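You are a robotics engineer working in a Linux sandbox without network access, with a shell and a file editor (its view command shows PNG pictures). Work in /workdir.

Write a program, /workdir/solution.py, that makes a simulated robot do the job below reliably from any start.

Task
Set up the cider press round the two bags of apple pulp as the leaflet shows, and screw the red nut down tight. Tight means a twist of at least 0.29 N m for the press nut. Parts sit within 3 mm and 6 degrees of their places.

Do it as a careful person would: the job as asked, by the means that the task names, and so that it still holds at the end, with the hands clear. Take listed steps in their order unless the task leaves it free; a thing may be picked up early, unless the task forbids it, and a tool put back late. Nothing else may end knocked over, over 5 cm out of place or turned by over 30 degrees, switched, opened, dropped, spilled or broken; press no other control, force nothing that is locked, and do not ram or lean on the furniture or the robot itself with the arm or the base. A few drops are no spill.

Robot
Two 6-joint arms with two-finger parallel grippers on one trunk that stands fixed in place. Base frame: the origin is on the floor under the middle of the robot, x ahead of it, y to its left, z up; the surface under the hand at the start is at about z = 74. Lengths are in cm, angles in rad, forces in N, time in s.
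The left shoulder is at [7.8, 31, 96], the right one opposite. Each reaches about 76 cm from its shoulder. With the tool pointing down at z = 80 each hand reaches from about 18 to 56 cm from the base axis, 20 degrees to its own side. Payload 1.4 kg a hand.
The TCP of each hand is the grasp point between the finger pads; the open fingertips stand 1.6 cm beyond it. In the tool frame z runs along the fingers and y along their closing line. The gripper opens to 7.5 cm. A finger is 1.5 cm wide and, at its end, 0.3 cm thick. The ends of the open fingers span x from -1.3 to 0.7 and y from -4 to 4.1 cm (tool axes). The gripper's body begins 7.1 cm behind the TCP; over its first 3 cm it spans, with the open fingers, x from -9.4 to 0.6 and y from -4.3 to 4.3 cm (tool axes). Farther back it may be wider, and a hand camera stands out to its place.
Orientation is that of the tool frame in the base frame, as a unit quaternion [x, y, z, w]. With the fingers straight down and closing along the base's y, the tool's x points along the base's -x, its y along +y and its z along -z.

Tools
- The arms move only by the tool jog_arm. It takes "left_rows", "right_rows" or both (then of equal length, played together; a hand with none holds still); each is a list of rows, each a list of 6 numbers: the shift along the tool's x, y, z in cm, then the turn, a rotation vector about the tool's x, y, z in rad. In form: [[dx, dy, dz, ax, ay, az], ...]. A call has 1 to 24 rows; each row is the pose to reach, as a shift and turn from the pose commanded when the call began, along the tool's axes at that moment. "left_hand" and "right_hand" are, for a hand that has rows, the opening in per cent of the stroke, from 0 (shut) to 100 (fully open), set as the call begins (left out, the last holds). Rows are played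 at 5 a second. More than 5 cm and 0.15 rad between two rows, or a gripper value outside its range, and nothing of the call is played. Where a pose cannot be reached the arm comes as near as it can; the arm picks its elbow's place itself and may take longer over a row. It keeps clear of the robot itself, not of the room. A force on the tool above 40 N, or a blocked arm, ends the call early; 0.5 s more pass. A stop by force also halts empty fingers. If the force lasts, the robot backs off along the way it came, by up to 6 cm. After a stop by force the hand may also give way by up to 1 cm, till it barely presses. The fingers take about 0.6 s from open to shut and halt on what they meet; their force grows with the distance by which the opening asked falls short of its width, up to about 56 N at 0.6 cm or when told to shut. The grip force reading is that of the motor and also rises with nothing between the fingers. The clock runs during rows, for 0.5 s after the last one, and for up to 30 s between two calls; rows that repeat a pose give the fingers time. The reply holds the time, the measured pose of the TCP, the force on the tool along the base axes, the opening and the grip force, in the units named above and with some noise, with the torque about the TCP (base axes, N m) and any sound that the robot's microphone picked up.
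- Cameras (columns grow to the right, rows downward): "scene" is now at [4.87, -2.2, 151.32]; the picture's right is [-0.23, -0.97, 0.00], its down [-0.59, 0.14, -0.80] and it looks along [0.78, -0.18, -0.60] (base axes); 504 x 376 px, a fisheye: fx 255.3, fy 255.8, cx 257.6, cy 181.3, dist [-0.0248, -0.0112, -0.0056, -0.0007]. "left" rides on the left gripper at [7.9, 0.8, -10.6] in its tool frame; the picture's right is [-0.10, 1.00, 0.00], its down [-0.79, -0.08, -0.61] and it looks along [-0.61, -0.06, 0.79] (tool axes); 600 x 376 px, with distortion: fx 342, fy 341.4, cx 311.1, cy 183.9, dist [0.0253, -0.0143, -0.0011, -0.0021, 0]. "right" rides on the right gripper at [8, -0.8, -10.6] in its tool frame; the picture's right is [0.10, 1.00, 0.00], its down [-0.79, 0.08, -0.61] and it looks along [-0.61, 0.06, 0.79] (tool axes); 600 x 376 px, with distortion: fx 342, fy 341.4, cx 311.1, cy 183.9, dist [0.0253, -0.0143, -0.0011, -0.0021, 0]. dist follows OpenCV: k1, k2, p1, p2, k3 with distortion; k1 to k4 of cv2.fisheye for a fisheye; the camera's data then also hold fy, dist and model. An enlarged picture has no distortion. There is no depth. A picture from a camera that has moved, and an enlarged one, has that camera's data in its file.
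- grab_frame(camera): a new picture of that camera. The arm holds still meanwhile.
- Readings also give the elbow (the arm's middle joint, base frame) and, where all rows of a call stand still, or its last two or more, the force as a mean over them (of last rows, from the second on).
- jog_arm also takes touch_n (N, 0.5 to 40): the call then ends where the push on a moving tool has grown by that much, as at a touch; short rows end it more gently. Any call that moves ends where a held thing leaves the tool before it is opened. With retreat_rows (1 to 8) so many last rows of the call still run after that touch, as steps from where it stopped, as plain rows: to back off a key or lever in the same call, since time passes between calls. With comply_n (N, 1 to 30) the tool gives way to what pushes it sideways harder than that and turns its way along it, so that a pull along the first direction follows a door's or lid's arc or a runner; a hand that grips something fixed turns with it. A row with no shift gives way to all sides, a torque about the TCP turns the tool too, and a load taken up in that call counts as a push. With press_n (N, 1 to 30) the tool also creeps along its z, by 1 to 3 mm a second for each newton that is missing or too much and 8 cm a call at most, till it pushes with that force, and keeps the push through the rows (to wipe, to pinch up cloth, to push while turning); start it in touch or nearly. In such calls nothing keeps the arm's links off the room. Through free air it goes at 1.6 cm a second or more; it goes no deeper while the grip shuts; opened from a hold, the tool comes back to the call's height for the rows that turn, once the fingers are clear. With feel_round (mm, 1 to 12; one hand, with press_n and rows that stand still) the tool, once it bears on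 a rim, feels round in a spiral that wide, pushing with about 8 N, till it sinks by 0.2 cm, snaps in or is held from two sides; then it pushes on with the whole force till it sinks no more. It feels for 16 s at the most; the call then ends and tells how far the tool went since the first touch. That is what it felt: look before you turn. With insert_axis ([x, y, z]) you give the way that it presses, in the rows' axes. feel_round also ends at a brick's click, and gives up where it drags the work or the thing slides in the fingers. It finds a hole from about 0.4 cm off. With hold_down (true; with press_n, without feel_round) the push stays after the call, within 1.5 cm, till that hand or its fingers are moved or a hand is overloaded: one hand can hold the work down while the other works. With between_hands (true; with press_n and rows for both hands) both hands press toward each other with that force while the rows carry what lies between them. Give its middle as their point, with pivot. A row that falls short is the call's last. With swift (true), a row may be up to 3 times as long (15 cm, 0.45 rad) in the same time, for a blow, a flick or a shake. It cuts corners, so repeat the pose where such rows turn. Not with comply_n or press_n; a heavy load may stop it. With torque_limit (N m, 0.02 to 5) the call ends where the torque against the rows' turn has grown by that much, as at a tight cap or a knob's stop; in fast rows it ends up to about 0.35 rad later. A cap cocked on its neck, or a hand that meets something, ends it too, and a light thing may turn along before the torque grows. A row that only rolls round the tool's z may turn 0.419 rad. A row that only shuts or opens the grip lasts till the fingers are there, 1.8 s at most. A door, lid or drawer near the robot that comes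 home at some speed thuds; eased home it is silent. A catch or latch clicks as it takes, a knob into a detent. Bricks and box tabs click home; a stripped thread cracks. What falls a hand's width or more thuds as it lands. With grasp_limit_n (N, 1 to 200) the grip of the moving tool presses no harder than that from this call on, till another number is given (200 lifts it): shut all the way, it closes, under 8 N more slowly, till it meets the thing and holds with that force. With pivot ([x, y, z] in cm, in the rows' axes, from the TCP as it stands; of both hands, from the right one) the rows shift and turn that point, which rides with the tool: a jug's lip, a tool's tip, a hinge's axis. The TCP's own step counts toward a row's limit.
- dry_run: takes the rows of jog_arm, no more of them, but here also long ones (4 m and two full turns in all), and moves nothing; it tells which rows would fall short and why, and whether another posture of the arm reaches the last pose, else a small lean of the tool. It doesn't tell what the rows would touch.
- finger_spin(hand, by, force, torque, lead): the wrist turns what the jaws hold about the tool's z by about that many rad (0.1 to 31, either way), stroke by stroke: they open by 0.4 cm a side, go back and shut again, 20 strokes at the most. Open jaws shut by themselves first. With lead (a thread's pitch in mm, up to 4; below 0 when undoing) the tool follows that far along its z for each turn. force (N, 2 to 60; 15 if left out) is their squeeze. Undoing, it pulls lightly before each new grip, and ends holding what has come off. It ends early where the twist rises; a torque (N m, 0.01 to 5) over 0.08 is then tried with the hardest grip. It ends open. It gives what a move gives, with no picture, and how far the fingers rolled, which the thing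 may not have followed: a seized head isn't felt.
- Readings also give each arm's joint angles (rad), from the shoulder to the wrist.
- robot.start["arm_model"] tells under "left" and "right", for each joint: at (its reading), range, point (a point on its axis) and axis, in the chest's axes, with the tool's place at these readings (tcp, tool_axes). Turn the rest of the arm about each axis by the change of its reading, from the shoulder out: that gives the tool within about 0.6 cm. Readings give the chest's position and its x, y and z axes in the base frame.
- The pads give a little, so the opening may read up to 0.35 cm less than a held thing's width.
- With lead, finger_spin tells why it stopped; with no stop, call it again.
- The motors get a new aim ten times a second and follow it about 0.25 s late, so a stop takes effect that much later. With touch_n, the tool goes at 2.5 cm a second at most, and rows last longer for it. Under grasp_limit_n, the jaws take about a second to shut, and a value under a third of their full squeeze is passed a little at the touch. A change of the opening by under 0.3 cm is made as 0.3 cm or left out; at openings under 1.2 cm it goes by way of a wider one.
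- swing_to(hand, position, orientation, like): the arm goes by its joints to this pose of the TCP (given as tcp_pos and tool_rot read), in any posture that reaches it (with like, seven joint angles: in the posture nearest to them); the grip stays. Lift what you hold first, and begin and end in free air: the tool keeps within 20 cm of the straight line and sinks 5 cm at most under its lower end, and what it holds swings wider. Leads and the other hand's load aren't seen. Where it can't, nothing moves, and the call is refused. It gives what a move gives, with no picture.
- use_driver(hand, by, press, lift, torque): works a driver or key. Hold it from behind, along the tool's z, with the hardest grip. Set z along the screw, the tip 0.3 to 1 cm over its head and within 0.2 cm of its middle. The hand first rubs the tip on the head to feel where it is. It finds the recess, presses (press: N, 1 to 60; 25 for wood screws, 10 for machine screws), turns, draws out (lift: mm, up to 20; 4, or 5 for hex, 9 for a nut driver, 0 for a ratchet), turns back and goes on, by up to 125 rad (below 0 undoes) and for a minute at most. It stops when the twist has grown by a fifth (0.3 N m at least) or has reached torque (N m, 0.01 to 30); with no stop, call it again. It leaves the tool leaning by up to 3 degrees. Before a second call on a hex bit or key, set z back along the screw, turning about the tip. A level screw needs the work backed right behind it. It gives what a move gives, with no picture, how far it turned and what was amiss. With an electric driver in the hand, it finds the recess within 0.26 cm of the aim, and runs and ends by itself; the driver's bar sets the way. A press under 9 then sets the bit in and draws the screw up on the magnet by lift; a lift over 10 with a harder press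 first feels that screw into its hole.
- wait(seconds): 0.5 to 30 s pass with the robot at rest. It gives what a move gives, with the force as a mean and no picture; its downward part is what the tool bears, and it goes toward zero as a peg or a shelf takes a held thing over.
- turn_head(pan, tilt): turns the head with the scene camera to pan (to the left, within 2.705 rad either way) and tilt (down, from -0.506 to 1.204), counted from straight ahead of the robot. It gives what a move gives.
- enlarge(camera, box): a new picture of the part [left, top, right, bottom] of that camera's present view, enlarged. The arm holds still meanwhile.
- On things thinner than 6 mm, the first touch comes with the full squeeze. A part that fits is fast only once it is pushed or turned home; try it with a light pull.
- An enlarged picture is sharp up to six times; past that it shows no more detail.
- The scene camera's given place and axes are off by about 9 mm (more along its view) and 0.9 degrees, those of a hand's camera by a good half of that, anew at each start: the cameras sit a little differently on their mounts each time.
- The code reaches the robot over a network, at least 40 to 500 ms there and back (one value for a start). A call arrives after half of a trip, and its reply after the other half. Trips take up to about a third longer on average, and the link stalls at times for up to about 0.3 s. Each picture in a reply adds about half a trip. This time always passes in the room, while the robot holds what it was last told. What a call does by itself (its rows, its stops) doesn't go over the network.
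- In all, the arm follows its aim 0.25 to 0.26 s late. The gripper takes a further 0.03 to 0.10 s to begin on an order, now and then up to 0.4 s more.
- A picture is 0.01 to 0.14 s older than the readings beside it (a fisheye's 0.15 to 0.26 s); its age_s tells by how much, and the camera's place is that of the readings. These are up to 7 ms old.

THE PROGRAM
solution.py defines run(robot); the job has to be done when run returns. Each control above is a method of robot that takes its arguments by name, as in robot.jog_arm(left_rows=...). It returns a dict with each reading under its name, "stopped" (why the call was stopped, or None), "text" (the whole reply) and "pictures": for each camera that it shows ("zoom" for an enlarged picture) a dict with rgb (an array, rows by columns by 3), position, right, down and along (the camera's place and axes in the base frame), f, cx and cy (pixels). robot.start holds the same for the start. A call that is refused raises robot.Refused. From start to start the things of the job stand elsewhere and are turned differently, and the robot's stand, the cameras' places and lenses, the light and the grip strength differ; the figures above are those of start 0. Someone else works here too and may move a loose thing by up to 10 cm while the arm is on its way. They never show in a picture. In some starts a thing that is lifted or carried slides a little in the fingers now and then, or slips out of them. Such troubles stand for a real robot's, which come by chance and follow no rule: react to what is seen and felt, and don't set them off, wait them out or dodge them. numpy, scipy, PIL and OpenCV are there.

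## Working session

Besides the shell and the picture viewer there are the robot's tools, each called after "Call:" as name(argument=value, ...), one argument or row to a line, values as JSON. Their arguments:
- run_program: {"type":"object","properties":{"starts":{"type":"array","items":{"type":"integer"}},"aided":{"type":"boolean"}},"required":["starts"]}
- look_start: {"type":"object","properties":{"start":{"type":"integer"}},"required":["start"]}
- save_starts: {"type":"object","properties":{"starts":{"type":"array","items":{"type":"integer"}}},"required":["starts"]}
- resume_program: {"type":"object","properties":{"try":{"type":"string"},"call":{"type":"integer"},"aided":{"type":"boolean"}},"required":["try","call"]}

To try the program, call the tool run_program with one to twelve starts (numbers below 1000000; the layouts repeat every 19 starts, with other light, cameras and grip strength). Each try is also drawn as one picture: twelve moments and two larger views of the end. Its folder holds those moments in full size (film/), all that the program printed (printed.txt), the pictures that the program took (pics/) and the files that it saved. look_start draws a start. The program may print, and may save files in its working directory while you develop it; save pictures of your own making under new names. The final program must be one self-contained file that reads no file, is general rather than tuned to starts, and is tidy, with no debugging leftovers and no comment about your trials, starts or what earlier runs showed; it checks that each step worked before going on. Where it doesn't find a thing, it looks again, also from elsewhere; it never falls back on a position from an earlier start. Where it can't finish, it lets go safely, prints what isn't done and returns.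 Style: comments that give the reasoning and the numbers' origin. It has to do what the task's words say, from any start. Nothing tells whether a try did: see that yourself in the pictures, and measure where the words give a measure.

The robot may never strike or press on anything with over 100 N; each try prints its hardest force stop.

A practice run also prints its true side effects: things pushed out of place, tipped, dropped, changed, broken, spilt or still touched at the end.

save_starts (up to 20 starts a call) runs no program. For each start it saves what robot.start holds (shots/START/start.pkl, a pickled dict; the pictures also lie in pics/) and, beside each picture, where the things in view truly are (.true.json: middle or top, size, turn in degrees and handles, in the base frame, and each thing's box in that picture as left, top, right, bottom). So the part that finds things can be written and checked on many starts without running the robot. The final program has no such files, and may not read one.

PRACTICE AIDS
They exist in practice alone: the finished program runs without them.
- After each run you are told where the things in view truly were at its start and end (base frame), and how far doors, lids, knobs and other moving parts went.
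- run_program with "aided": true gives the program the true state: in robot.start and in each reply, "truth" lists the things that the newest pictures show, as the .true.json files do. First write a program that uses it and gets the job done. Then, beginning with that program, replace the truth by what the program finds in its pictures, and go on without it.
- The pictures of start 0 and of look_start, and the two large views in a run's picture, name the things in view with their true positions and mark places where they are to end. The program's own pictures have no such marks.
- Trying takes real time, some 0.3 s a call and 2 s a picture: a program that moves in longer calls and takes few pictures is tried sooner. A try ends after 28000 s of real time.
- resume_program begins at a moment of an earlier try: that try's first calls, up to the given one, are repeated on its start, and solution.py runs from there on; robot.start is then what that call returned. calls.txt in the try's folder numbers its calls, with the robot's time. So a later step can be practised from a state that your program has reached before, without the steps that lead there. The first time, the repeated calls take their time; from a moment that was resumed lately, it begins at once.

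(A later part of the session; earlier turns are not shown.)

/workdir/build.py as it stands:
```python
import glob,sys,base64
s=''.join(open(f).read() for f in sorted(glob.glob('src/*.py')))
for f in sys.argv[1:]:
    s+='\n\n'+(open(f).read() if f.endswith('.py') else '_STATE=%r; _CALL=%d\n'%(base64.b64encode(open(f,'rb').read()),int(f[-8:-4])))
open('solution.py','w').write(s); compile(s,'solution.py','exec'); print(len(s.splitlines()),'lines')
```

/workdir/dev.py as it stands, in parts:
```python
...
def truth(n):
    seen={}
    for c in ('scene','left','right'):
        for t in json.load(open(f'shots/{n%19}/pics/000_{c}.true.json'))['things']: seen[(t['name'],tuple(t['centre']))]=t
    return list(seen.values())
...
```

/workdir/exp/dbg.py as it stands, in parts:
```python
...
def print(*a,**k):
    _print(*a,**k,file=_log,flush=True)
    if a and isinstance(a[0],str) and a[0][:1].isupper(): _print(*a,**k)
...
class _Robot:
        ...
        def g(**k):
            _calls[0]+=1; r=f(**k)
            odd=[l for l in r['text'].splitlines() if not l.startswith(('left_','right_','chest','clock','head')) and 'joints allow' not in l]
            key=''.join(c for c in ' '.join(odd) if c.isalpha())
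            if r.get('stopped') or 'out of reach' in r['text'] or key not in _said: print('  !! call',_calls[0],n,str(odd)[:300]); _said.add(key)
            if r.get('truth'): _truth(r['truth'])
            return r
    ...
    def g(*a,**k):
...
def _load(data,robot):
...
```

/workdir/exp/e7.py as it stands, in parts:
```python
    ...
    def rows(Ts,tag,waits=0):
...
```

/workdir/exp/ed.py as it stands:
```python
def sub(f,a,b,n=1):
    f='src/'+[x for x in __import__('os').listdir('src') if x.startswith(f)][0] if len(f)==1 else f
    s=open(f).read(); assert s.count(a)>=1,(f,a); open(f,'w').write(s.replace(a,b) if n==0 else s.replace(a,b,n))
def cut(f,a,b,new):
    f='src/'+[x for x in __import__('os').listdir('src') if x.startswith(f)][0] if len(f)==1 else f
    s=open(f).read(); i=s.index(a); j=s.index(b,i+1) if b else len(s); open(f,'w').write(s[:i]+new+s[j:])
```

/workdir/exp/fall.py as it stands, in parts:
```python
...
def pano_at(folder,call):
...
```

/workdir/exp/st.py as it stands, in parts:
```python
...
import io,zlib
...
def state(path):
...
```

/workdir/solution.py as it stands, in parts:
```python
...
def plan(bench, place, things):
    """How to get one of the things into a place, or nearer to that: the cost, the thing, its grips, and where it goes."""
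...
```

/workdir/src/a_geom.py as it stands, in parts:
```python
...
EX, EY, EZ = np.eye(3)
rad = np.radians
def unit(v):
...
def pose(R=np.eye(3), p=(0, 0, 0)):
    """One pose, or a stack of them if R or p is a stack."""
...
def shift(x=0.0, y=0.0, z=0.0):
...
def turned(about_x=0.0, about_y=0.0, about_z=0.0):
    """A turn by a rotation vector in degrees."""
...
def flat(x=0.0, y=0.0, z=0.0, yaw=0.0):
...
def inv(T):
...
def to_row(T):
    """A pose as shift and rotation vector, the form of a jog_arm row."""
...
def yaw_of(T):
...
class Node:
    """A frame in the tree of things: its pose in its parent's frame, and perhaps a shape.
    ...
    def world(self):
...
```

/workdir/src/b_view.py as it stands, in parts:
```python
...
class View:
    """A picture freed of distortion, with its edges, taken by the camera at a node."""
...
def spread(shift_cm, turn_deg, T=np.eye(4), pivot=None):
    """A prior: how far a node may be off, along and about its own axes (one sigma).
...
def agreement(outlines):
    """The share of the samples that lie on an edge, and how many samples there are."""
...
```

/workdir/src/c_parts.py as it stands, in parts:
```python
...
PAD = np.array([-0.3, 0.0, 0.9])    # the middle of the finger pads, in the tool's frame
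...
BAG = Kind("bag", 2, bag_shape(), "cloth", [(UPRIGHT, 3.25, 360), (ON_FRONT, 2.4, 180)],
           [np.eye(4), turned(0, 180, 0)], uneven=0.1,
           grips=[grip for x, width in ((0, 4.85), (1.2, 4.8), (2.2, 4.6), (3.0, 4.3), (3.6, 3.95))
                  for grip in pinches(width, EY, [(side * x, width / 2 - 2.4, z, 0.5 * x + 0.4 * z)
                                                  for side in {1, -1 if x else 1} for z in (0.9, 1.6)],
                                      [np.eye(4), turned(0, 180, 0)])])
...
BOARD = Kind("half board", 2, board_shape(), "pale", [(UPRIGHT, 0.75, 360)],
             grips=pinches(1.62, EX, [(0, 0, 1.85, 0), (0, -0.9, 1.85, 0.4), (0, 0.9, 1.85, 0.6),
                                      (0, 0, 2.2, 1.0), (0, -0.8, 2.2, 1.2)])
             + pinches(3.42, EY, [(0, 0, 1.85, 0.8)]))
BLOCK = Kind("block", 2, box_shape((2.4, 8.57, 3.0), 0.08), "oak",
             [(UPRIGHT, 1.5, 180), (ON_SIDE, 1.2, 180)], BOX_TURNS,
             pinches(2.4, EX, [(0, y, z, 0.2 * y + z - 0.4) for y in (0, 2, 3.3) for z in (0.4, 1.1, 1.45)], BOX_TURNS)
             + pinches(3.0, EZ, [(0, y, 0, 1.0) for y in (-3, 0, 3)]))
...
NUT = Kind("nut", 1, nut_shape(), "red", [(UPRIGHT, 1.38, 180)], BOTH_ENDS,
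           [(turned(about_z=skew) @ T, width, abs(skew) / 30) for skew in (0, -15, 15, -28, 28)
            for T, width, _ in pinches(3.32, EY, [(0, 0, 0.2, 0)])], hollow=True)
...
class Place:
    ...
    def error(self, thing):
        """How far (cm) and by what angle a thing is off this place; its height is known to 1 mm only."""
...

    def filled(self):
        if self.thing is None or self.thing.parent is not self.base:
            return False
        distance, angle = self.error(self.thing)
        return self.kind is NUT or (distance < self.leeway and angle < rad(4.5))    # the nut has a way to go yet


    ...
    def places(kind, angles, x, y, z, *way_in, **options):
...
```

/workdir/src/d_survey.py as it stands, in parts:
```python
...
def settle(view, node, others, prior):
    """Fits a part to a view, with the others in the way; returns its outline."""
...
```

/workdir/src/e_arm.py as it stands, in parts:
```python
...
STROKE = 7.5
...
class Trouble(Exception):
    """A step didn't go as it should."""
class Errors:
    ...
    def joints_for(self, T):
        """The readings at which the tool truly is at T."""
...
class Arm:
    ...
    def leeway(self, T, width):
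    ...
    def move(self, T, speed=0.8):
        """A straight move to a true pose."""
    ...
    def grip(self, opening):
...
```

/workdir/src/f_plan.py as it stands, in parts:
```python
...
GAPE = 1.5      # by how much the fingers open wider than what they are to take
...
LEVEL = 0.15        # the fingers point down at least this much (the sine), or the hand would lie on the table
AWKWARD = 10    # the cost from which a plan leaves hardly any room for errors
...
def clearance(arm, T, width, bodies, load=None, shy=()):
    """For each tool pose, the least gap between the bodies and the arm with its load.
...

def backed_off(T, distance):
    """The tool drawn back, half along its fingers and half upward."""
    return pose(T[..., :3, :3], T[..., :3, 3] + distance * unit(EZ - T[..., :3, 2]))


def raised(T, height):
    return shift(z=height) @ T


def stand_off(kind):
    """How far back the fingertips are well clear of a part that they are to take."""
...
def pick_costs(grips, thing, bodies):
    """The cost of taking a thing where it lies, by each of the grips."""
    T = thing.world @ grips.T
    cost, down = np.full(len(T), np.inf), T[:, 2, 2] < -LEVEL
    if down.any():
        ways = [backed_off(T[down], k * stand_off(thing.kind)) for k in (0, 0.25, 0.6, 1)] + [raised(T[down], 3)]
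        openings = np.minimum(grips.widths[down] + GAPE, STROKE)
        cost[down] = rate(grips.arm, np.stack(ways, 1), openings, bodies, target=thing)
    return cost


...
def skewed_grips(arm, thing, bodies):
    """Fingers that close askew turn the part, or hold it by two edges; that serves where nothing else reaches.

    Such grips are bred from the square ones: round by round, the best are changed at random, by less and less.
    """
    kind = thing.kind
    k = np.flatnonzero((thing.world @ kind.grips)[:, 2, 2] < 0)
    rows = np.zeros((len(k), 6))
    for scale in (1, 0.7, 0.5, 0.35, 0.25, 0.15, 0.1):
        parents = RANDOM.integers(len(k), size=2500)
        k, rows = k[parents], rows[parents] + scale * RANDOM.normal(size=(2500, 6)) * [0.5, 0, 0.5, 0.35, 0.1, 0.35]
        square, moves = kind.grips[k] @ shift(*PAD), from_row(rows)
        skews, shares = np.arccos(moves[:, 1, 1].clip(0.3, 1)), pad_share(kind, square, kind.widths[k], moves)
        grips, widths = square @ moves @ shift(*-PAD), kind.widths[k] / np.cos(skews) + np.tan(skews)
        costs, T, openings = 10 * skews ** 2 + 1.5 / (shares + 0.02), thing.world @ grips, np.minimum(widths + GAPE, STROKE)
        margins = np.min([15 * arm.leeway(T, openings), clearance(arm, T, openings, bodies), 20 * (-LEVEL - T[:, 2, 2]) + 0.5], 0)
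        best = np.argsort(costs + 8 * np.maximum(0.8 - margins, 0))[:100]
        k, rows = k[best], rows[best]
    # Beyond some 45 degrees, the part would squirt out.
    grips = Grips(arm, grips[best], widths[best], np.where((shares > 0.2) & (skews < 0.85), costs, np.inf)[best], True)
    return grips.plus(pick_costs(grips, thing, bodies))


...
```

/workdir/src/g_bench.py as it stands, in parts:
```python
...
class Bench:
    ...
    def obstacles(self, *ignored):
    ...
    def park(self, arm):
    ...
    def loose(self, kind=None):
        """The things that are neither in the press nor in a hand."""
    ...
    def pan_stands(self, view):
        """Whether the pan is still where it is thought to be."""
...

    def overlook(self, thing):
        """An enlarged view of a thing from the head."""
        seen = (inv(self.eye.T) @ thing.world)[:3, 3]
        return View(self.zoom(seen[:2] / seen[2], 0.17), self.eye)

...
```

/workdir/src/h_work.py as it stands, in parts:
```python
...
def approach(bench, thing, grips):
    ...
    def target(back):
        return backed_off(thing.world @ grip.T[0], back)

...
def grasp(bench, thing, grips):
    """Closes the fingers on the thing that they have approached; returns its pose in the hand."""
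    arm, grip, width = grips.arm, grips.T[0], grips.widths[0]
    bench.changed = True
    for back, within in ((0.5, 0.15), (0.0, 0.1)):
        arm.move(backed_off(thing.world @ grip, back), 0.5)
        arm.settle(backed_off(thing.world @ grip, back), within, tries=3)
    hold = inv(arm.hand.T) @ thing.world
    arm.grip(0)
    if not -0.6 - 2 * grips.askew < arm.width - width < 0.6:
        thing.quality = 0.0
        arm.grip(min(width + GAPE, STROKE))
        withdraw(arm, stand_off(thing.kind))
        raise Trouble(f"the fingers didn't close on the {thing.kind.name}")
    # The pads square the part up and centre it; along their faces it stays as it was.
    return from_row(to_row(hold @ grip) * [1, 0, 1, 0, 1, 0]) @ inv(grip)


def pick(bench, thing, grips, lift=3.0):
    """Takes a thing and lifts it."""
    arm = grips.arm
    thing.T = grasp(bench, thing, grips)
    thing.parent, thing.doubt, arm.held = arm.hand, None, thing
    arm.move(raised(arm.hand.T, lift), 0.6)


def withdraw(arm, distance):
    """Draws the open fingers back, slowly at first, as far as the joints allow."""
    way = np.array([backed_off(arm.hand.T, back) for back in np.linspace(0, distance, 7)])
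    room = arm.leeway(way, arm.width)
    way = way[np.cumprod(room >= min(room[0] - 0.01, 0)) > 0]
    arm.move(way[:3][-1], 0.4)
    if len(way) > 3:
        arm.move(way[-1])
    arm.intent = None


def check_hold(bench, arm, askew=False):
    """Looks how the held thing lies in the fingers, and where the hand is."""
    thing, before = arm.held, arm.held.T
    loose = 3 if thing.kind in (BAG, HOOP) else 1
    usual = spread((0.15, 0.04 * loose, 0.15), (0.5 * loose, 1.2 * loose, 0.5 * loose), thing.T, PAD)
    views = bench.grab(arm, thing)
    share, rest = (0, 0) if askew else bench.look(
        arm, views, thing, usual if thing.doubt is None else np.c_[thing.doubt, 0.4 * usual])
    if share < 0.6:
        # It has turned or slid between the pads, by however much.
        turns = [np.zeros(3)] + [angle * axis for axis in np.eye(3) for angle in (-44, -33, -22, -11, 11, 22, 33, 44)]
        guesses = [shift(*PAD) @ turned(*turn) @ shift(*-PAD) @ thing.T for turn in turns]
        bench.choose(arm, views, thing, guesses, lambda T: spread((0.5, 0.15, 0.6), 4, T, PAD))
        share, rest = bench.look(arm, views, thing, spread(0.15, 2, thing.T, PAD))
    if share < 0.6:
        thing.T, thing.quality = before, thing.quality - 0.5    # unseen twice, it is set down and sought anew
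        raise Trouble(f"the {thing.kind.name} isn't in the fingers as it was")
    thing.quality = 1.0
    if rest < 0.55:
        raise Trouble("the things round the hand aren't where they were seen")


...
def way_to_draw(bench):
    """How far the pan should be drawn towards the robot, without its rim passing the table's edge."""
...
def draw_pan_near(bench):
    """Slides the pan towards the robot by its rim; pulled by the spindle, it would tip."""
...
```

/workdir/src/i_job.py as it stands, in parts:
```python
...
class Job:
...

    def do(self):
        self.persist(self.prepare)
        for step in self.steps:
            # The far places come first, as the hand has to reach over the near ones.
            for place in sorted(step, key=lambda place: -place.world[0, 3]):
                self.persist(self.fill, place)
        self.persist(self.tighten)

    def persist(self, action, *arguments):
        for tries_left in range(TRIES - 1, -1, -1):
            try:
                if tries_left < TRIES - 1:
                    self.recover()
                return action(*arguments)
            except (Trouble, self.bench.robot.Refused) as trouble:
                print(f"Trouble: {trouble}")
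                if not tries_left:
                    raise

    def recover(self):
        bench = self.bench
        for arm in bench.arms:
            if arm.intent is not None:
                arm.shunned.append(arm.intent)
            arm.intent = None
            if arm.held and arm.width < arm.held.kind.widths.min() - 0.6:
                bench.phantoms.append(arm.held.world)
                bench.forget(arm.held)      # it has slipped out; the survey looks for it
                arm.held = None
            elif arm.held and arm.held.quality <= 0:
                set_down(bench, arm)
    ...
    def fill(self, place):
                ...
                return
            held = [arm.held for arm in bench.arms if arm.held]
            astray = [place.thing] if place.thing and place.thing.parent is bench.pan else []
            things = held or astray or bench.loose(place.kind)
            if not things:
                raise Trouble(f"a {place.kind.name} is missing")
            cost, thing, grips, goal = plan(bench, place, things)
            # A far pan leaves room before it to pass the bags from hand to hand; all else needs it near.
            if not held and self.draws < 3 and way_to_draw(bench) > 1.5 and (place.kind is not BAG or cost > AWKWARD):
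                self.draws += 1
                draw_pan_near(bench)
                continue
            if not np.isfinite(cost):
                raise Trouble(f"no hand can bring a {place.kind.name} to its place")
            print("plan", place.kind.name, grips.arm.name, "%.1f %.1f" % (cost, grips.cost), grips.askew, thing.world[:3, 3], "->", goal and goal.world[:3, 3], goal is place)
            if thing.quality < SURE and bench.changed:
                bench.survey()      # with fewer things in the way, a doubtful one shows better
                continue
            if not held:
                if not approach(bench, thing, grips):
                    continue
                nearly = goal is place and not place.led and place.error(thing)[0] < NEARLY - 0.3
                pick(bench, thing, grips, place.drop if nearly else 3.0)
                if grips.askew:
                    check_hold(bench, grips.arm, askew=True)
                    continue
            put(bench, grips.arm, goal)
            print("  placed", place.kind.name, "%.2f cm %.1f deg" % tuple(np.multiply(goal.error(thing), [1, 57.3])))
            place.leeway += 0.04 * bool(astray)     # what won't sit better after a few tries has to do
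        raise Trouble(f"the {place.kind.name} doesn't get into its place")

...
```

```bash
cd /workdir; export OMP_NUM_THREADS=1 OPENBLAS_NUM_THREADS=1; cat > exp/headfit.py <<'EOF'
import sys; _a=sys.argv; __name__='x'
exec(open('exp/fall.py').read())
def panos(folder):
    L=[(int(l.split()[0]),l.split()[3]) for l in open(folder+'/calls.txt') if l[0].isdigit()]; out=[]; k=0
    while k<len(L)-7:
        if all(c[1]=='enlarge' for c in L[k:k+8]) and (k+8==len(L) or L[k+8][1]!='enlarge'): out.append(L[k][0]); k+=8
        else: k+=1
    return out
for f in _a[1:]:
    folder='runs/'+f; states=sorted(int(p[-8:-4]) for p in glob.glob(folder+'/state*.bin')); TR=[json.loads(l) for l in open(folder+'/truth.txt')]; seen=set()
    for call in panos(folder):
        s=min([x for x in states if x>call] or states[-1:]); job=_load(open(folder+'/state%04d.bin'%s,'rb').read(),None); b=job.bench
        if s in seen or not b.fence: continue
        seen.add(s); T=[t for c,t in TR if c<=call+8][-1]; T=[x for c,t in TR if call<=c<=call+8 for x in t] or T; pan=[t for t in T if t['name']=='press pan']
        if not pan: continue
        pan=pan[0]; P=inv(flat(*pan['centre'][:2],74,rad(pan['yaw'])))
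        v=View(pano_at(folder,call),b.eye); B=[b.pan]+b.things
        settle(v,b.pan,b.things,spread((0.3,0.3,0),(0,0,1.5))); out=[]
        for t in b.things:
            if t.parent is b.pan and t.kind in (BAG,BOARD,BLOCK):
                before=t.T; o=settle(v,t,[x for x in B if x is not t],spread((0.3,0.3,0.03),(0.3,0.3,2),t.world)); sh,c=agreement([o])
                tr=[(P@np.r_[x['centre'],1])[:2] for x in T if t.kind.name.split()[-1] in x['name'] and 'drill' not in x['name']]
                tr=min(tr,key=lambda p:np.linalg.norm(p-t.T[:2,3]),default=None)
                if tr is not None and np.linalg.norm(tr-t.T[:2,3])<1 and c>30: out.append('%s %.2f/%d old%s new%s'%(t.kind.name[:2],sh,c,before[:2,3]-tr,t.T[:2,3]-tr))
        if out: print(f[-2:],call,' | '.join(out),flush=True)
EOF
timeout 550 python3 exp/headfit.py 029_start86 029_start89 029_start87 029_start76 029_start79 029_start6 029_start94 029_start91 2>&1 | cut -c1-330
```

```text
86 174 ba 0.94/50 old[-0.01 -0.01] new[0.01 0.04]
86 307 ba 0.43/94 old[-0.2  -0.04] new[-0.19  0.15] | ba 0.46/52 old[-0.01 -0.01] new[0.38 0.33]
86 579 ba 0.84/62 old[-0.23  0.15] new[ 0.1  -0.02] | ba 0.87/55 old[ 0.12 -0.21] new[0.12 0.01]
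86 674 ba 0.84/62 old[-0.23  0.15] new[ 0.09 -0.03] | ba 0.89/56 old[ 0.12 -0.21] new[0.1 0. ]
86 1014 ha 0.85/173 old[0.   0.02] new[0.02 0.  ]
86 1764 bl 0.75/72 old[0.04 0.03] new[ 0.02 -0.  ] | ha 0.82/44 old[0.   0.02] new[-0.    0.12] | ha 0.85/113 old[-0.02  0.07] new[-0.03  0.06] | bl 0.92/62 old[0.   0.09] new[0.   0.04]
89 151 ba 0.98/86 old[ 0.03 -0.08] new[ 0.08 -0.05]
89 210 ba 0.98/54 old[ 0.03 -0.08] new[ 0.1  -0.05]
89 354 ba 0.98/56 old[ 0.01 -0.19] new[0.09 0.01] | ba 0.97/87 old[-0.1   0.04] new[-0.1  -0.06]
89 463 ba 1.00/57 old[ 0.01 -0.19] new[0.05 0.  ] | ba 0.96/85 old[-0.1   0.04] new[-0.11 -0.06]
89 629 ba 0.98/47 old[ 0.01 -0.19] new[ 0.08 -0.  ] | ba 0.95/65 old[-0.1   0.04] new[ 0.06 -0.07]
89 783 ba 0.96/48 old[ 0.01 -0.19] new[ 0.08 -0.02] | ba 0.95/63 old[-0.1   0.04] new[ 0.07 -0.07]
89 807 ba 0.96/48 old[ 0.01 -0.19] new[ 0.09 -0.01] | ba 0.94/64 old[-0.1   0.04] new[ 0.07 -0.06]
89 904 ba 0.96/48 old[ 0.01 -0.19] new[ 0.08 -0.01] | ba 0.89/65 old[-0.1   0.04] new[ 0.08 -0.06]
89 930 ba 0.96/48 old[ 0.01 -0.19] new[ 0.09 -0.01] | ba 0.93/46 old[-0.1   0.04] new[-0.18 -0.05]
89 1013 ba 0.96/48 old[ 0.01 -0.19] new[ 0.09 -0.  ] | ba 0.91/46 old[-0.1   0.04] new[-0.23 -0.05]
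87 236 ba 0.98/58 old[-0.06  0.02] new[0.06 0.01]
87 584 ba 0.96/68 old[-0.03  0.01] new[-0.01  0.05] | ba 0.98/46 old[-0.06  0.02] new[0.03 0.03]
87 689 ba 0.96/68 old[-0.03  0.01] new[0.   0.05] | ba 0.98/46 old[-0.06  0.02] new[0.04 0.01]
87 890 ba 0.89/38 old[-0.03  0.01] new[-0.15  0.08] | ba 0.98/47 old[-0.06  0.02] new[0.03 0.01]
87 1098 ba 0.87/38 old[-0.03  0.01] new[-0.12  0.07] | ha 0.88/175 old[-0.04  0.03] new[-0.05  0.03]
87 1110 ha 0.88/175 old[-0.04  0.03] new[-0.05  0.03]
87 1916 bl 0.86/69 old[-0.08 -0.01] new[-0.08 -0.02] | bl 0.87/78 old[-0.05  0.1 ] new[-0.04  0.06] | ha 0.84/43 old[-0.04  0.03] new[-0.04 -0.02] | ha 0.78/98 old[-0.11  0.18] new[-0.09  0.13]
76 144 ba 0.94/87 old[0.36 0.07] new[0.14 0.11]
76 249 ba 0.98/47 old[ 0.06 -0.01] new[0.05 0.03]
76 370 ba 0.44/93 old[-0.09 -0.07] new[0.25 0.33] | ba 0.46/52 old[ 0.06 -0.01] new[-0.35  0.07]
76 629 ba 0.94/68 old[-0.07  0.13] new[ 0.06 -0.01] | ba 0.98/45 old[-0.05 -0.2 ] new[ 0.   -0.03]
76 726 ba 0.96/68 old[-0.07  0.13] new[0.08 0.  ] | ba 0.96/45 old[-0.05 -0.2 ] new[-0.   -0.03]
76 1085 ba 0.88/40 old[-0.07  0.13] new[-0.27  0.02] | ba 0.98/45 old[-0.05 -0.2 ] new[ 0.01 -0.03]
76 1227 ba 0.92/39 old[-0.07  0.13] new[-0.07  0.02] | ba 1.00/46 old[-0.05 -0.2 ] new[ 0.01 -0.03]
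76 1410 ha 0.85/175 old[-0.12 -0.01] new[-0.12 -0.02]
76 2192 bl 0.84/79 old[-0.05  0.01] new[-0.08 -0.03] | ha 0.80/40 old[-0.11  0.09] new[-0.14  0.04]
79 190 ba 0.96/54 old[-0.02  0.06] new[0.06 0.05]
79 557 ba 0.93/54 old[-0.02  0.06] new[0.06 0.06] | ba 0.88/76 old[-0.13 -0.02] new[-0.05  0.01]
79 898 ba 0.92/53 old[-0.02  0.06] new[0.03 0.07] | ba 0.83/42 old[-0.13 -0.02] new[0.2  0.02]
79 910 ba 0.80/46 old[-0.13 -0.02] new[-0.11  0.  ]
79 978 ha 0.93/175 old[-0.06  0.03] new[-0.05  0.02]
79 1884 bl 0.83/76 old[0.09 0.15] new[0.03 0.05] | ha 0.81/43 old[0.04 0.04] new[0.08 0.21] | bl 0.89/74 old[0.12 0.1 ] new[0.09 0.02] | ha 0.89/115 old[0.03 0.08] new[-0.03  0.03]
t6 134 ba 0.96/72 old[ 0.08 -0.04] new[ 0.11 -0.05]
t6 1555 bl 0.82/71 old[ 0.05 -0.08] new[0.08 0.04] | bl 0.85/80 old[ 0.05 -0.11] new[ 0.09 -0.07] | ha 0.79/156 old[ 0.03 -0.06] new[ 0.05 -0.  ]
94 150 ba 0.98/60 old[ 0.03 -0.04] new[ 0.15 -0.03]
94 874 ha 0.91/161 old[-0.02  0.02] new[0.   0.01]
94 1032 ha 0.90/163 old[-0.02  0.02] new[0.   0.01]
91 177 ba 1.00/60 old[-0.03 -0.06] new[-0.08 -0.05]
91 776 ba 0.90/59 old[-0.11  0.07] new[-0.06  0.05] | ba 0.98/49 old[ 0.03 -0.06] new[-0.05 -0.04]
91 793 ba 0.91/45 old[-0.11  0.07] new[-0.12  0.05] | ba 0.98/48 old[ 0.03 -0.06] new[-0.03 -0.05]
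91 868 ba 0.87/45 old[-0.11  0.07] new[-0.12  0.05] | ba 0.98/49 old[ 0.03 -0.06] new[-0.04 -0.05]
91 969 ha 0.86/178 old[-0.01  0.02] new[-0.    0.02] | ba 0.89/46 old[-0.11  0.07] new[-0.13  0.06]
91 1024 ha 0.86/178 old[-0.01  0.02] new[-0.    0.02] | ba 0.89/46 old[-0.11  0.07] new[-0.12  0.06]
91 1040 ha 0.86/178 old[-0.01  0.02] new[-0.    0.02] | ba 0.89/46 old[-0.11  0.07] new[-0.13  0.06]
91 1056 ha 0.86/178 old[-0.01  0.02] new[-0.    0.02] | ba 0.89/46 old[-0.11  0.07] new[-0.13  0.06]
```

```bash
cd /workdir; export OMP_NUM_THREADS=1 OPENBLAS_NUM_THREADS=1; grep -n "def turned" -A4 src/a_geom.py; cat > /tmp/e4.py <<'EOF'
exec(open('exp/ed.py').read())
sub('c','''    def filled(self):
        if self.thing is None or self.thing.parent is not self.base:
            return False
        distance, angle = self.error(self.thing)
        return self.kind is NUT or (distance < self.leeway and angle < rad(4.5))    # the nut has a way to go yet
''','''    def filled(self, leeway=0.0):
        if self.thing is None or self.thing.parent is not self.base:
            return False
        distance, angle = self.error(self.thing)
        return self.kind is NUT or (distance < max(self.leeway, leeway) and angle < rad(4.5))   # the nut has yet to go down
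''')
sub('g','''    def overlook(self, thing):''','''    def review(self, things):
        """Fits things that stand in the press to the head's view; with the arms away, that is good to a millimetre."""
        for arm in self.arms:
            self.park(arm)
        view = self.overlook(self.pan, 0.21)
        if not self.pan_stands(view):
            raise Trouble("the pan has been moved")
        settle(view, self.pan, self.things, spread((0.1, 0.1, 0), (0, 0, 0.5)))
        for thing in things:
            probe = Node(thing.world, kind=thing.kind)
            others = [body for body in [self.pan] + self.things if body is not thing]
            share, count = agreement([settle(view, probe, others, spread((0.25, 0.25, 0.03), (0.3, 0.3, 2), probe.T))])
            if share > 0.7:
                thing.place(probe.T)
            elif share < 0.45 and count > 30:
                thing.quality = 0.0
                raise Trouble(f"the {thing.kind.name} isn't where it was put")

    def overlook(self, thing, half=0.17):''')
sub('g','''seen[2], 0.17), self.eye)''','''seen[2], half), self.eye)''')
cut('i','''    def do(self):''','''    def persist(''','''    def do(self):
        self.persist(self.prepare)
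        for step in self.steps:
            self.persist(self.complete, step)
        self.persist(self.tighten)

    def complete(self, step):
        """Fills a step's places. Parts that nothing leads may be nudged by the next one or slide as the pan is drawn."""
        for _ in range(4):
            # The far places come first, as the hand has to reach over the near ones.
            for place in sorted(step, key=lambda place: -place.world[0, 3]):
                self.persist(self.fill, place)
            if step[0].led:
                return
            while self.draw():
                pass
            self.bench.review([place.thing for place in step])
            print("  review", step[0].kind.name, [np.round(to_row(inv(place.world) @ place.thing.world)[:3], 2) for place in step])
            if all(place.filled(0.2) for place in step):
                return

    def draw(self):
        """Draws the pan nearer if it stands too far off; tells whether it tried."""
        needed = self.draws < 3 and way_to_draw(self.bench) > 1.5
        if needed:
            self.draws += 1
            draw_pan_near(self.bench)
        return needed

''')
sub('i','''            if not held and self.draws < 3 and way_to_draw(bench) > 1.5 and (place.kind is not BAG or cost > AWKWARD):
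                self.draws += 1
                draw_pan_near(bench)
                continue
''','''            if not held and (place.kind is not BAG or cost > AWKWARD) and self.draw():
                continue
            if place.filled(0.3) and (goal is not place or cost > AWKWARD):
                place.leeway = 0.3      # that is within what the task allows, and not worth a risky move
                return
''')
sub('i','place.leeway += 0.04 * bool(astray)','place.leeway += 0.02 * bool(astray)')
sub('h','''        guesses = [shift(*PAD) @ turned(*turn)''','''        if askew:   # most likely the pads have squared it up, or half so
            axes = thing.kind.grips[:, :3, 1] @ thing.T[:3, :3].T
            square = np.degrees(np.cross(axes[axes[:, 1].argmax()], EY))
            turns += [share * square + angle * EY for share in (0.5, 1.05) for angle in (-14, 0, 14)]
        guesses = [shift(*PAD) @ turned(*turn)''')
EOF
python3 /tmp/e4.py; cat > /tmp/t2.py <<'EOF'
exec(open('exp/st.py').read())
job=_load(open('runs/029_start94/state1005.bin','rb').read(),None); b=job.bench
t=b.loose(BLOCK)[0]; print([a.errors.state[12:18].round(3) for a in b.arms],[a.errors.state[:6].round(3) for a in b.arms], np.ptp(BLOCK.points,axis=0))
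R=flat(yaw=yaw_of(t.T))[:3,:3]
for x in (20.7,20.2,19.7):
    t.T=pose(R,[x,-30,75.9])
    for a in b.arms:
        t0=time.process_time(); g=skewed_grips(a,t,b.obstacles()); 
        if len(g.T):
            T=t.world@g.T[0]; q=a.errors.joints_for(T); print(x,a.name,'%.1f'%g.cost,g.widths[0].round(2),T[:3,3],T[:3,2],T[:3,1],q,a.leeway(T,g.widths[0]+GAPE),'%.0fs'%(time.process_time()-t0))
        else: print(x,a.name,'none','%.0fs'%(time.process_time()-t0))
EOF
python3 /tmp/t2.py
```

```text
49:def turned(about_x=0.0, about_y=0.0, about_z=0.0):
50-    """A turn by a rotation vector in degrees."""
51-    return pose(rot(rad([about_x, about_y, about_z])))
52-
53-
[array([-0.703,  0.902,  0.484,  0.004, -0.015,  0.003]), array([ 0.475,  0.792,  0.747, -0.   , -0.016, -0.   ])] [array([-0.008, -0.006,  0.012, -0.073,  0.002, -0.012]), array([ 0.004, -0.007,  0.018, -0.06 , -0.007,  0.016])] [2.353 8.523 2.953]
20.7 left 16.3 2.87 [ 20.788 -26.643  76.81 ] [-0.213 -0.538 -0.816] [ 0.947  0.091 -0.308] [ 1.208  1.313  0.629  0.776  1.147 -0.071] 0.03363284517528265 31s
20.7 right 13.7 2.88 [ 21.018 -32.372  76.974] [-0.324 -0.025 -0.946] [-0.946  0.005  0.324] [ 0.075  0.332  2.526  0.682  1.578 -1.509] 0.041835004636836474 24s
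20.2 left none 29s
20.2 right none 23s
19.7 left none 29s
19.7 right none 23s
```

```bash
cd /workdir; export OMP_NUM_THREADS=1 OPENBLAS_NUM_THREADS=1; cat > /tmp/e5.py <<'EOF'
exec(open('exp/ed.py').read())
sub('f','''        ways = [backed_off(T[down], k * stand_off(thing.kind)) for k in (0, 0.25, 0.6, 1)] + [raised(T[down], 3)]
''','''        ways = [backed_off(T[down], k * stand_off(thing.kind)) for k in (0, 0.25, 0.6, 1)]
        ways += [raised(T[down], 3)] * (not grips.askew)    # a skewed grip leaves by the way it came
''')
cut('f','''        grips, widths = square @ moves''','''        k, rows = k[best], rows[best]''','''        grips, widths = square @ moves @ shift(*-PAD), kind.widths[k] / np.cos(skews) + np.tan(skews) - 0.3
        costs, T = 10 * skews ** 2 + 1.5 / (shares + 0.02), thing.world @ grips
        openings = np.minimum(widths + GAPE, STROKE)
        margins = np.min([15 * arm.leeway(backed_off(T, back), openings) for back in (0, 2, stand_off(kind))]
                         + [20 * (-LEVEL - T[:, 2, 2]) + 0.5], 0)
        hopeful = np.argsort(costs + 8 * np.maximum(0.8 - margins, 0))[:700]    # clearances take long to work out
        margins = np.minimum(margins[hopeful], 0.3 + clearance(arm, T[hopeful], openings[hopeful], bodies))
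        best = hopeful[np.argsort(costs[hopeful] + 8 * np.maximum(0.8 - margins, 0))[:100]]
''')
sub('h','''    arm.move(raised(arm.hand.T, lift), 0.6)''','''    arm.move((backed_off if grips.askew else raised)(arm.hand.T, lift), 0.6)''')
EOF
python3 /tmp/e5.py; sed -i 's/(20.7,20.2,19.7)/(20.7,20.2,19.7,19.2,18.7)/' /tmp/t2.py; python3 /tmp/t2.py
```

```text
[array([-0.703,  0.902,  0.484,  0.004, -0.015,  0.003]), array([ 0.475,  0.792,  0.747, -0.   , -0.016, -0.   ])] [array([-0.008, -0.006,  0.012, -0.073,  0.002, -0.012]), array([ 0.004, -0.007,  0.018, -0.06 , -0.007,  0.016])] [2.353 8.523 2.953]
20.7 left none 9s
20.7 right 6.2 2.64 [ 21.071 -33.877  76.831] [-0.35  -0.08  -0.933] [-0.936 -0.01   0.352] [ 0.044  0.372  2.508  0.691  1.643 -1.554] 0.04972193220249584 7s
20.2 left none 9s
20.2 right 12.9 2.59 [ 20.537 -33.423  76.374] [-0.329 -0.079 -0.941] [-0.944  0.023  0.328] [ 0.067  0.366  2.546  0.638  1.634 -1.498] 0.019798651620074992 7s
19.7 left none 9s
19.7 right none 7s
19.2 left none 8s
19.2 right none 7s
18.7 left none 9s
18.7 right none 8s
```

```bash
cd /workdir; export OMP_NUM_THREADS=1 OPENBLAS_NUM_THREADS=1; cat > /tmp/e6.py <<'EOF'
exec(open('exp/ed.py').read())
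cut('f','def backed_off(','def raised','''def backed_off(T, distance, askew=False):
    """The tool drawn back, half along its fingers and half upward; from a skewed grip, along its fingers alone."""
    return pose(T[..., :3, :3], T[..., :3, 3] + distance * unit(EZ * (not askew) - T[..., :3, 2]))


''')
sub('f','backed_off(T[down], k * stand_off(thing.kind))','backed_off(T[down], k * stand_off(thing.kind), grips.askew)')
sub('f','arm.leeway(backed_off(T, back), openings)','arm.leeway(backed_off(T, back, True), openings)')
sub('h','return backed_off(thing.world @ grip.T[0], back)','return backed_off(thing.world @ grip.T[0], back, grip.askew)')
sub('h','''        arm.move(backed_off(thing.world @ grip, back), 0.5)
        arm.settle(backed_off(thing.world @ grip, back), within, tries=3)''','''        target = backed_off(thing.world @ grip, back, grips.askew)
        arm.move(target, 0.5)
        arm.settle(target, within, tries=3)''')
sub('h','''(backed_off if grips.askew else raised)(arm.hand.T, lift)''','''backed_off(arm.hand.T, lift, True) if grips.askew else raised(arm.hand.T, lift)''')
sub('h','''        withdraw(arm, stand_off(thing.kind))
        raise Trouble(f"the fingers''','''        withdraw(arm, stand_off(thing.kind), grips.askew)
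        raise Trouble(f"the fingers''')
sub('h','def withdraw(arm, distance):','def withdraw(arm, distance, askew=False):')
sub('h','backed_off(arm.hand.T, back) for back in np.linspace(0, distance, 7)','backed_off(arm.hand.T, back, askew) for back in np.linspace(0, distance, 7)')
EOF
python3 /tmp/e6.py;  python3 /tmp/t2.py | grep -v "left none"
```

```text
[array([-0.703,  0.902,  0.484,  0.004, -0.015,  0.003]), array([ 0.475,  0.792,  0.747, -0.   , -0.016, -0.   ])] [array([-0.008, -0.006,  0.012, -0.073,  0.002, -0.012]), array([ 0.004, -0.007,  0.018, -0.06 , -0.007,  0.016])] [2.353 8.523 2.953]
20.7 right 5.6 2.55 [ 21.    -32.505  76.935] [-0.31   0.088 -0.946] [-0.95  -0.008  0.311] [-0.026  0.303  2.535  0.69   1.497 -1.617] 0.052739288819328975 7s
20.2 right 8.9 2.63 [ 20.546 -33.819  76.537] [-0.344 -0.046 -0.938] [-0.938  0.043  0.343] [ 0.02   0.368  2.527  0.667  1.617 -1.523] 0.03767921581642616 8s
19.7 right 17.0 2.72 [ 20.079 -33.038  76.428] [-0.384 -0.099 -0.918] [-0.923  0.044  0.381] [ 0.1    0.416  2.507  0.69   1.637 -1.448] 0.013295286752890215 9s
19.2 right none 9s
18.7 right none 8s
```

```bash
cd /workdir; export OMP_NUM_THREADS=1 OPENBLAS_NUM_THREADS=1; grep -n "PAD_SPOTS\|^PAD" src/c_parts.py; sed -i 's/(shares > 0.2) \& (skews < 0.85)/(shares > 0.1) \& (skews < 0.85)/; s|costs, T = 10 \* skews \*\* 2 + 1.5 / (shares + 0.02)|costs, T = 6 * skews ** 2 + 0.6 / (shares + 0.02)|' src/f_plan.py; sed -i 's/(20.7,20.2,19.7,19.2,18.7)/(20.7,19.7,19.2,18.7,18.2)/; s/for a in b.arms:$/for a in b.arms[1:]:/; s/q,a.leeway/clearance(a,T[None],g.widths[0]+GAPE,b.obstacles()),a.leeway/' /tmp/t2.py; python3 /tmp/t2.py
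```

```text
80:PAD = np.array([-0.3, 0.0, 0.9])    # the middle of the finger pads, in the tool's frame
81:PAD_SPOTS = np.array([(x, 0, z) for x in np.arange(0.3, -1.4, -0.4) for z in np.arange(1.3, -0.4, -0.4) if x > z - 1.9])
[array([-0.703,  0.902,  0.484,  0.004, -0.015,  0.003]), array([ 0.475,  0.792,  0.747, -0.   , -0.016, -0.   ])] [array([-0.008, -0.006,  0.012, -0.073,  0.002, -0.012]), array([ 0.004, -0.007,  0.018, -0.06 , -0.007,  0.016])] [2.353 8.523 2.953]
20.7 right 4.2 2.56 [ 20.982 -30.573  77.03 ] [-0.315  0.144 -0.938] [-0.949 -0.036  0.313] [0.49] 0.05305863302028205 8s
19.7 right 15.4 2.79 [ 20.059 -28.26   76.41 ] [-0.42   0.438 -0.795] [-0.907 -0.236  0.349] [0.066] 0.02043046140011313 8s
19.2 right none 8s
18.7 right none 8s
18.2 right none 8s
```

```bash
cd /workdir; export OMP_NUM_THREADS=1 OPENBLAS_NUM_THREADS=1; python3 build.py exp/dbg.py; python3 -m pyflakes solution.py 2>&1 | head; rm -rf data/src_033; cp -r src data/src_033; cat > /tmp/t3.py <<'EOF'
import sys; __name__='x'
exec(open('exp/fall.py').read())
folder='runs/029_start86'; s=sorted(glob.glob(folder+'/state*.bin'))[4]; job=_load(open(s,'rb').read(),None); b=job.bench
v=View(pano_at(folder,579),b.eye); b.overlook=lambda *a:v; b.park=lambda a:None
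step=job.steps[0]; print([p.thing.T[:3,3] for p in step]); b.review([p.thing for p in step]); print([p.thing.T[:3,3] for p in step],[p.filled(0.2) for p in step])
for p in step:
    c,t,g,to=plan(b,p,[p.thing]); print(c,g.arm.name,to is p)
EOF
python3 /tmp/t3.py; df -h /workdir | tail -1; du -sh runs
```

```text
2741 lines
python3.13: No module named pyflakes
[array([-0.01,  3.49,  6.52]), array([-0.1 , -3.44,  6.62])]
[array([-0.03,  3.71,  6.52]), array([-0.1 , -3.44,  6.62])] [np.False_, np.True_]
6.399450689743755 right True
3.467592777199897 right True
/dev/vda        252G  4.4G   77G   6% /
2.6G	runs
```

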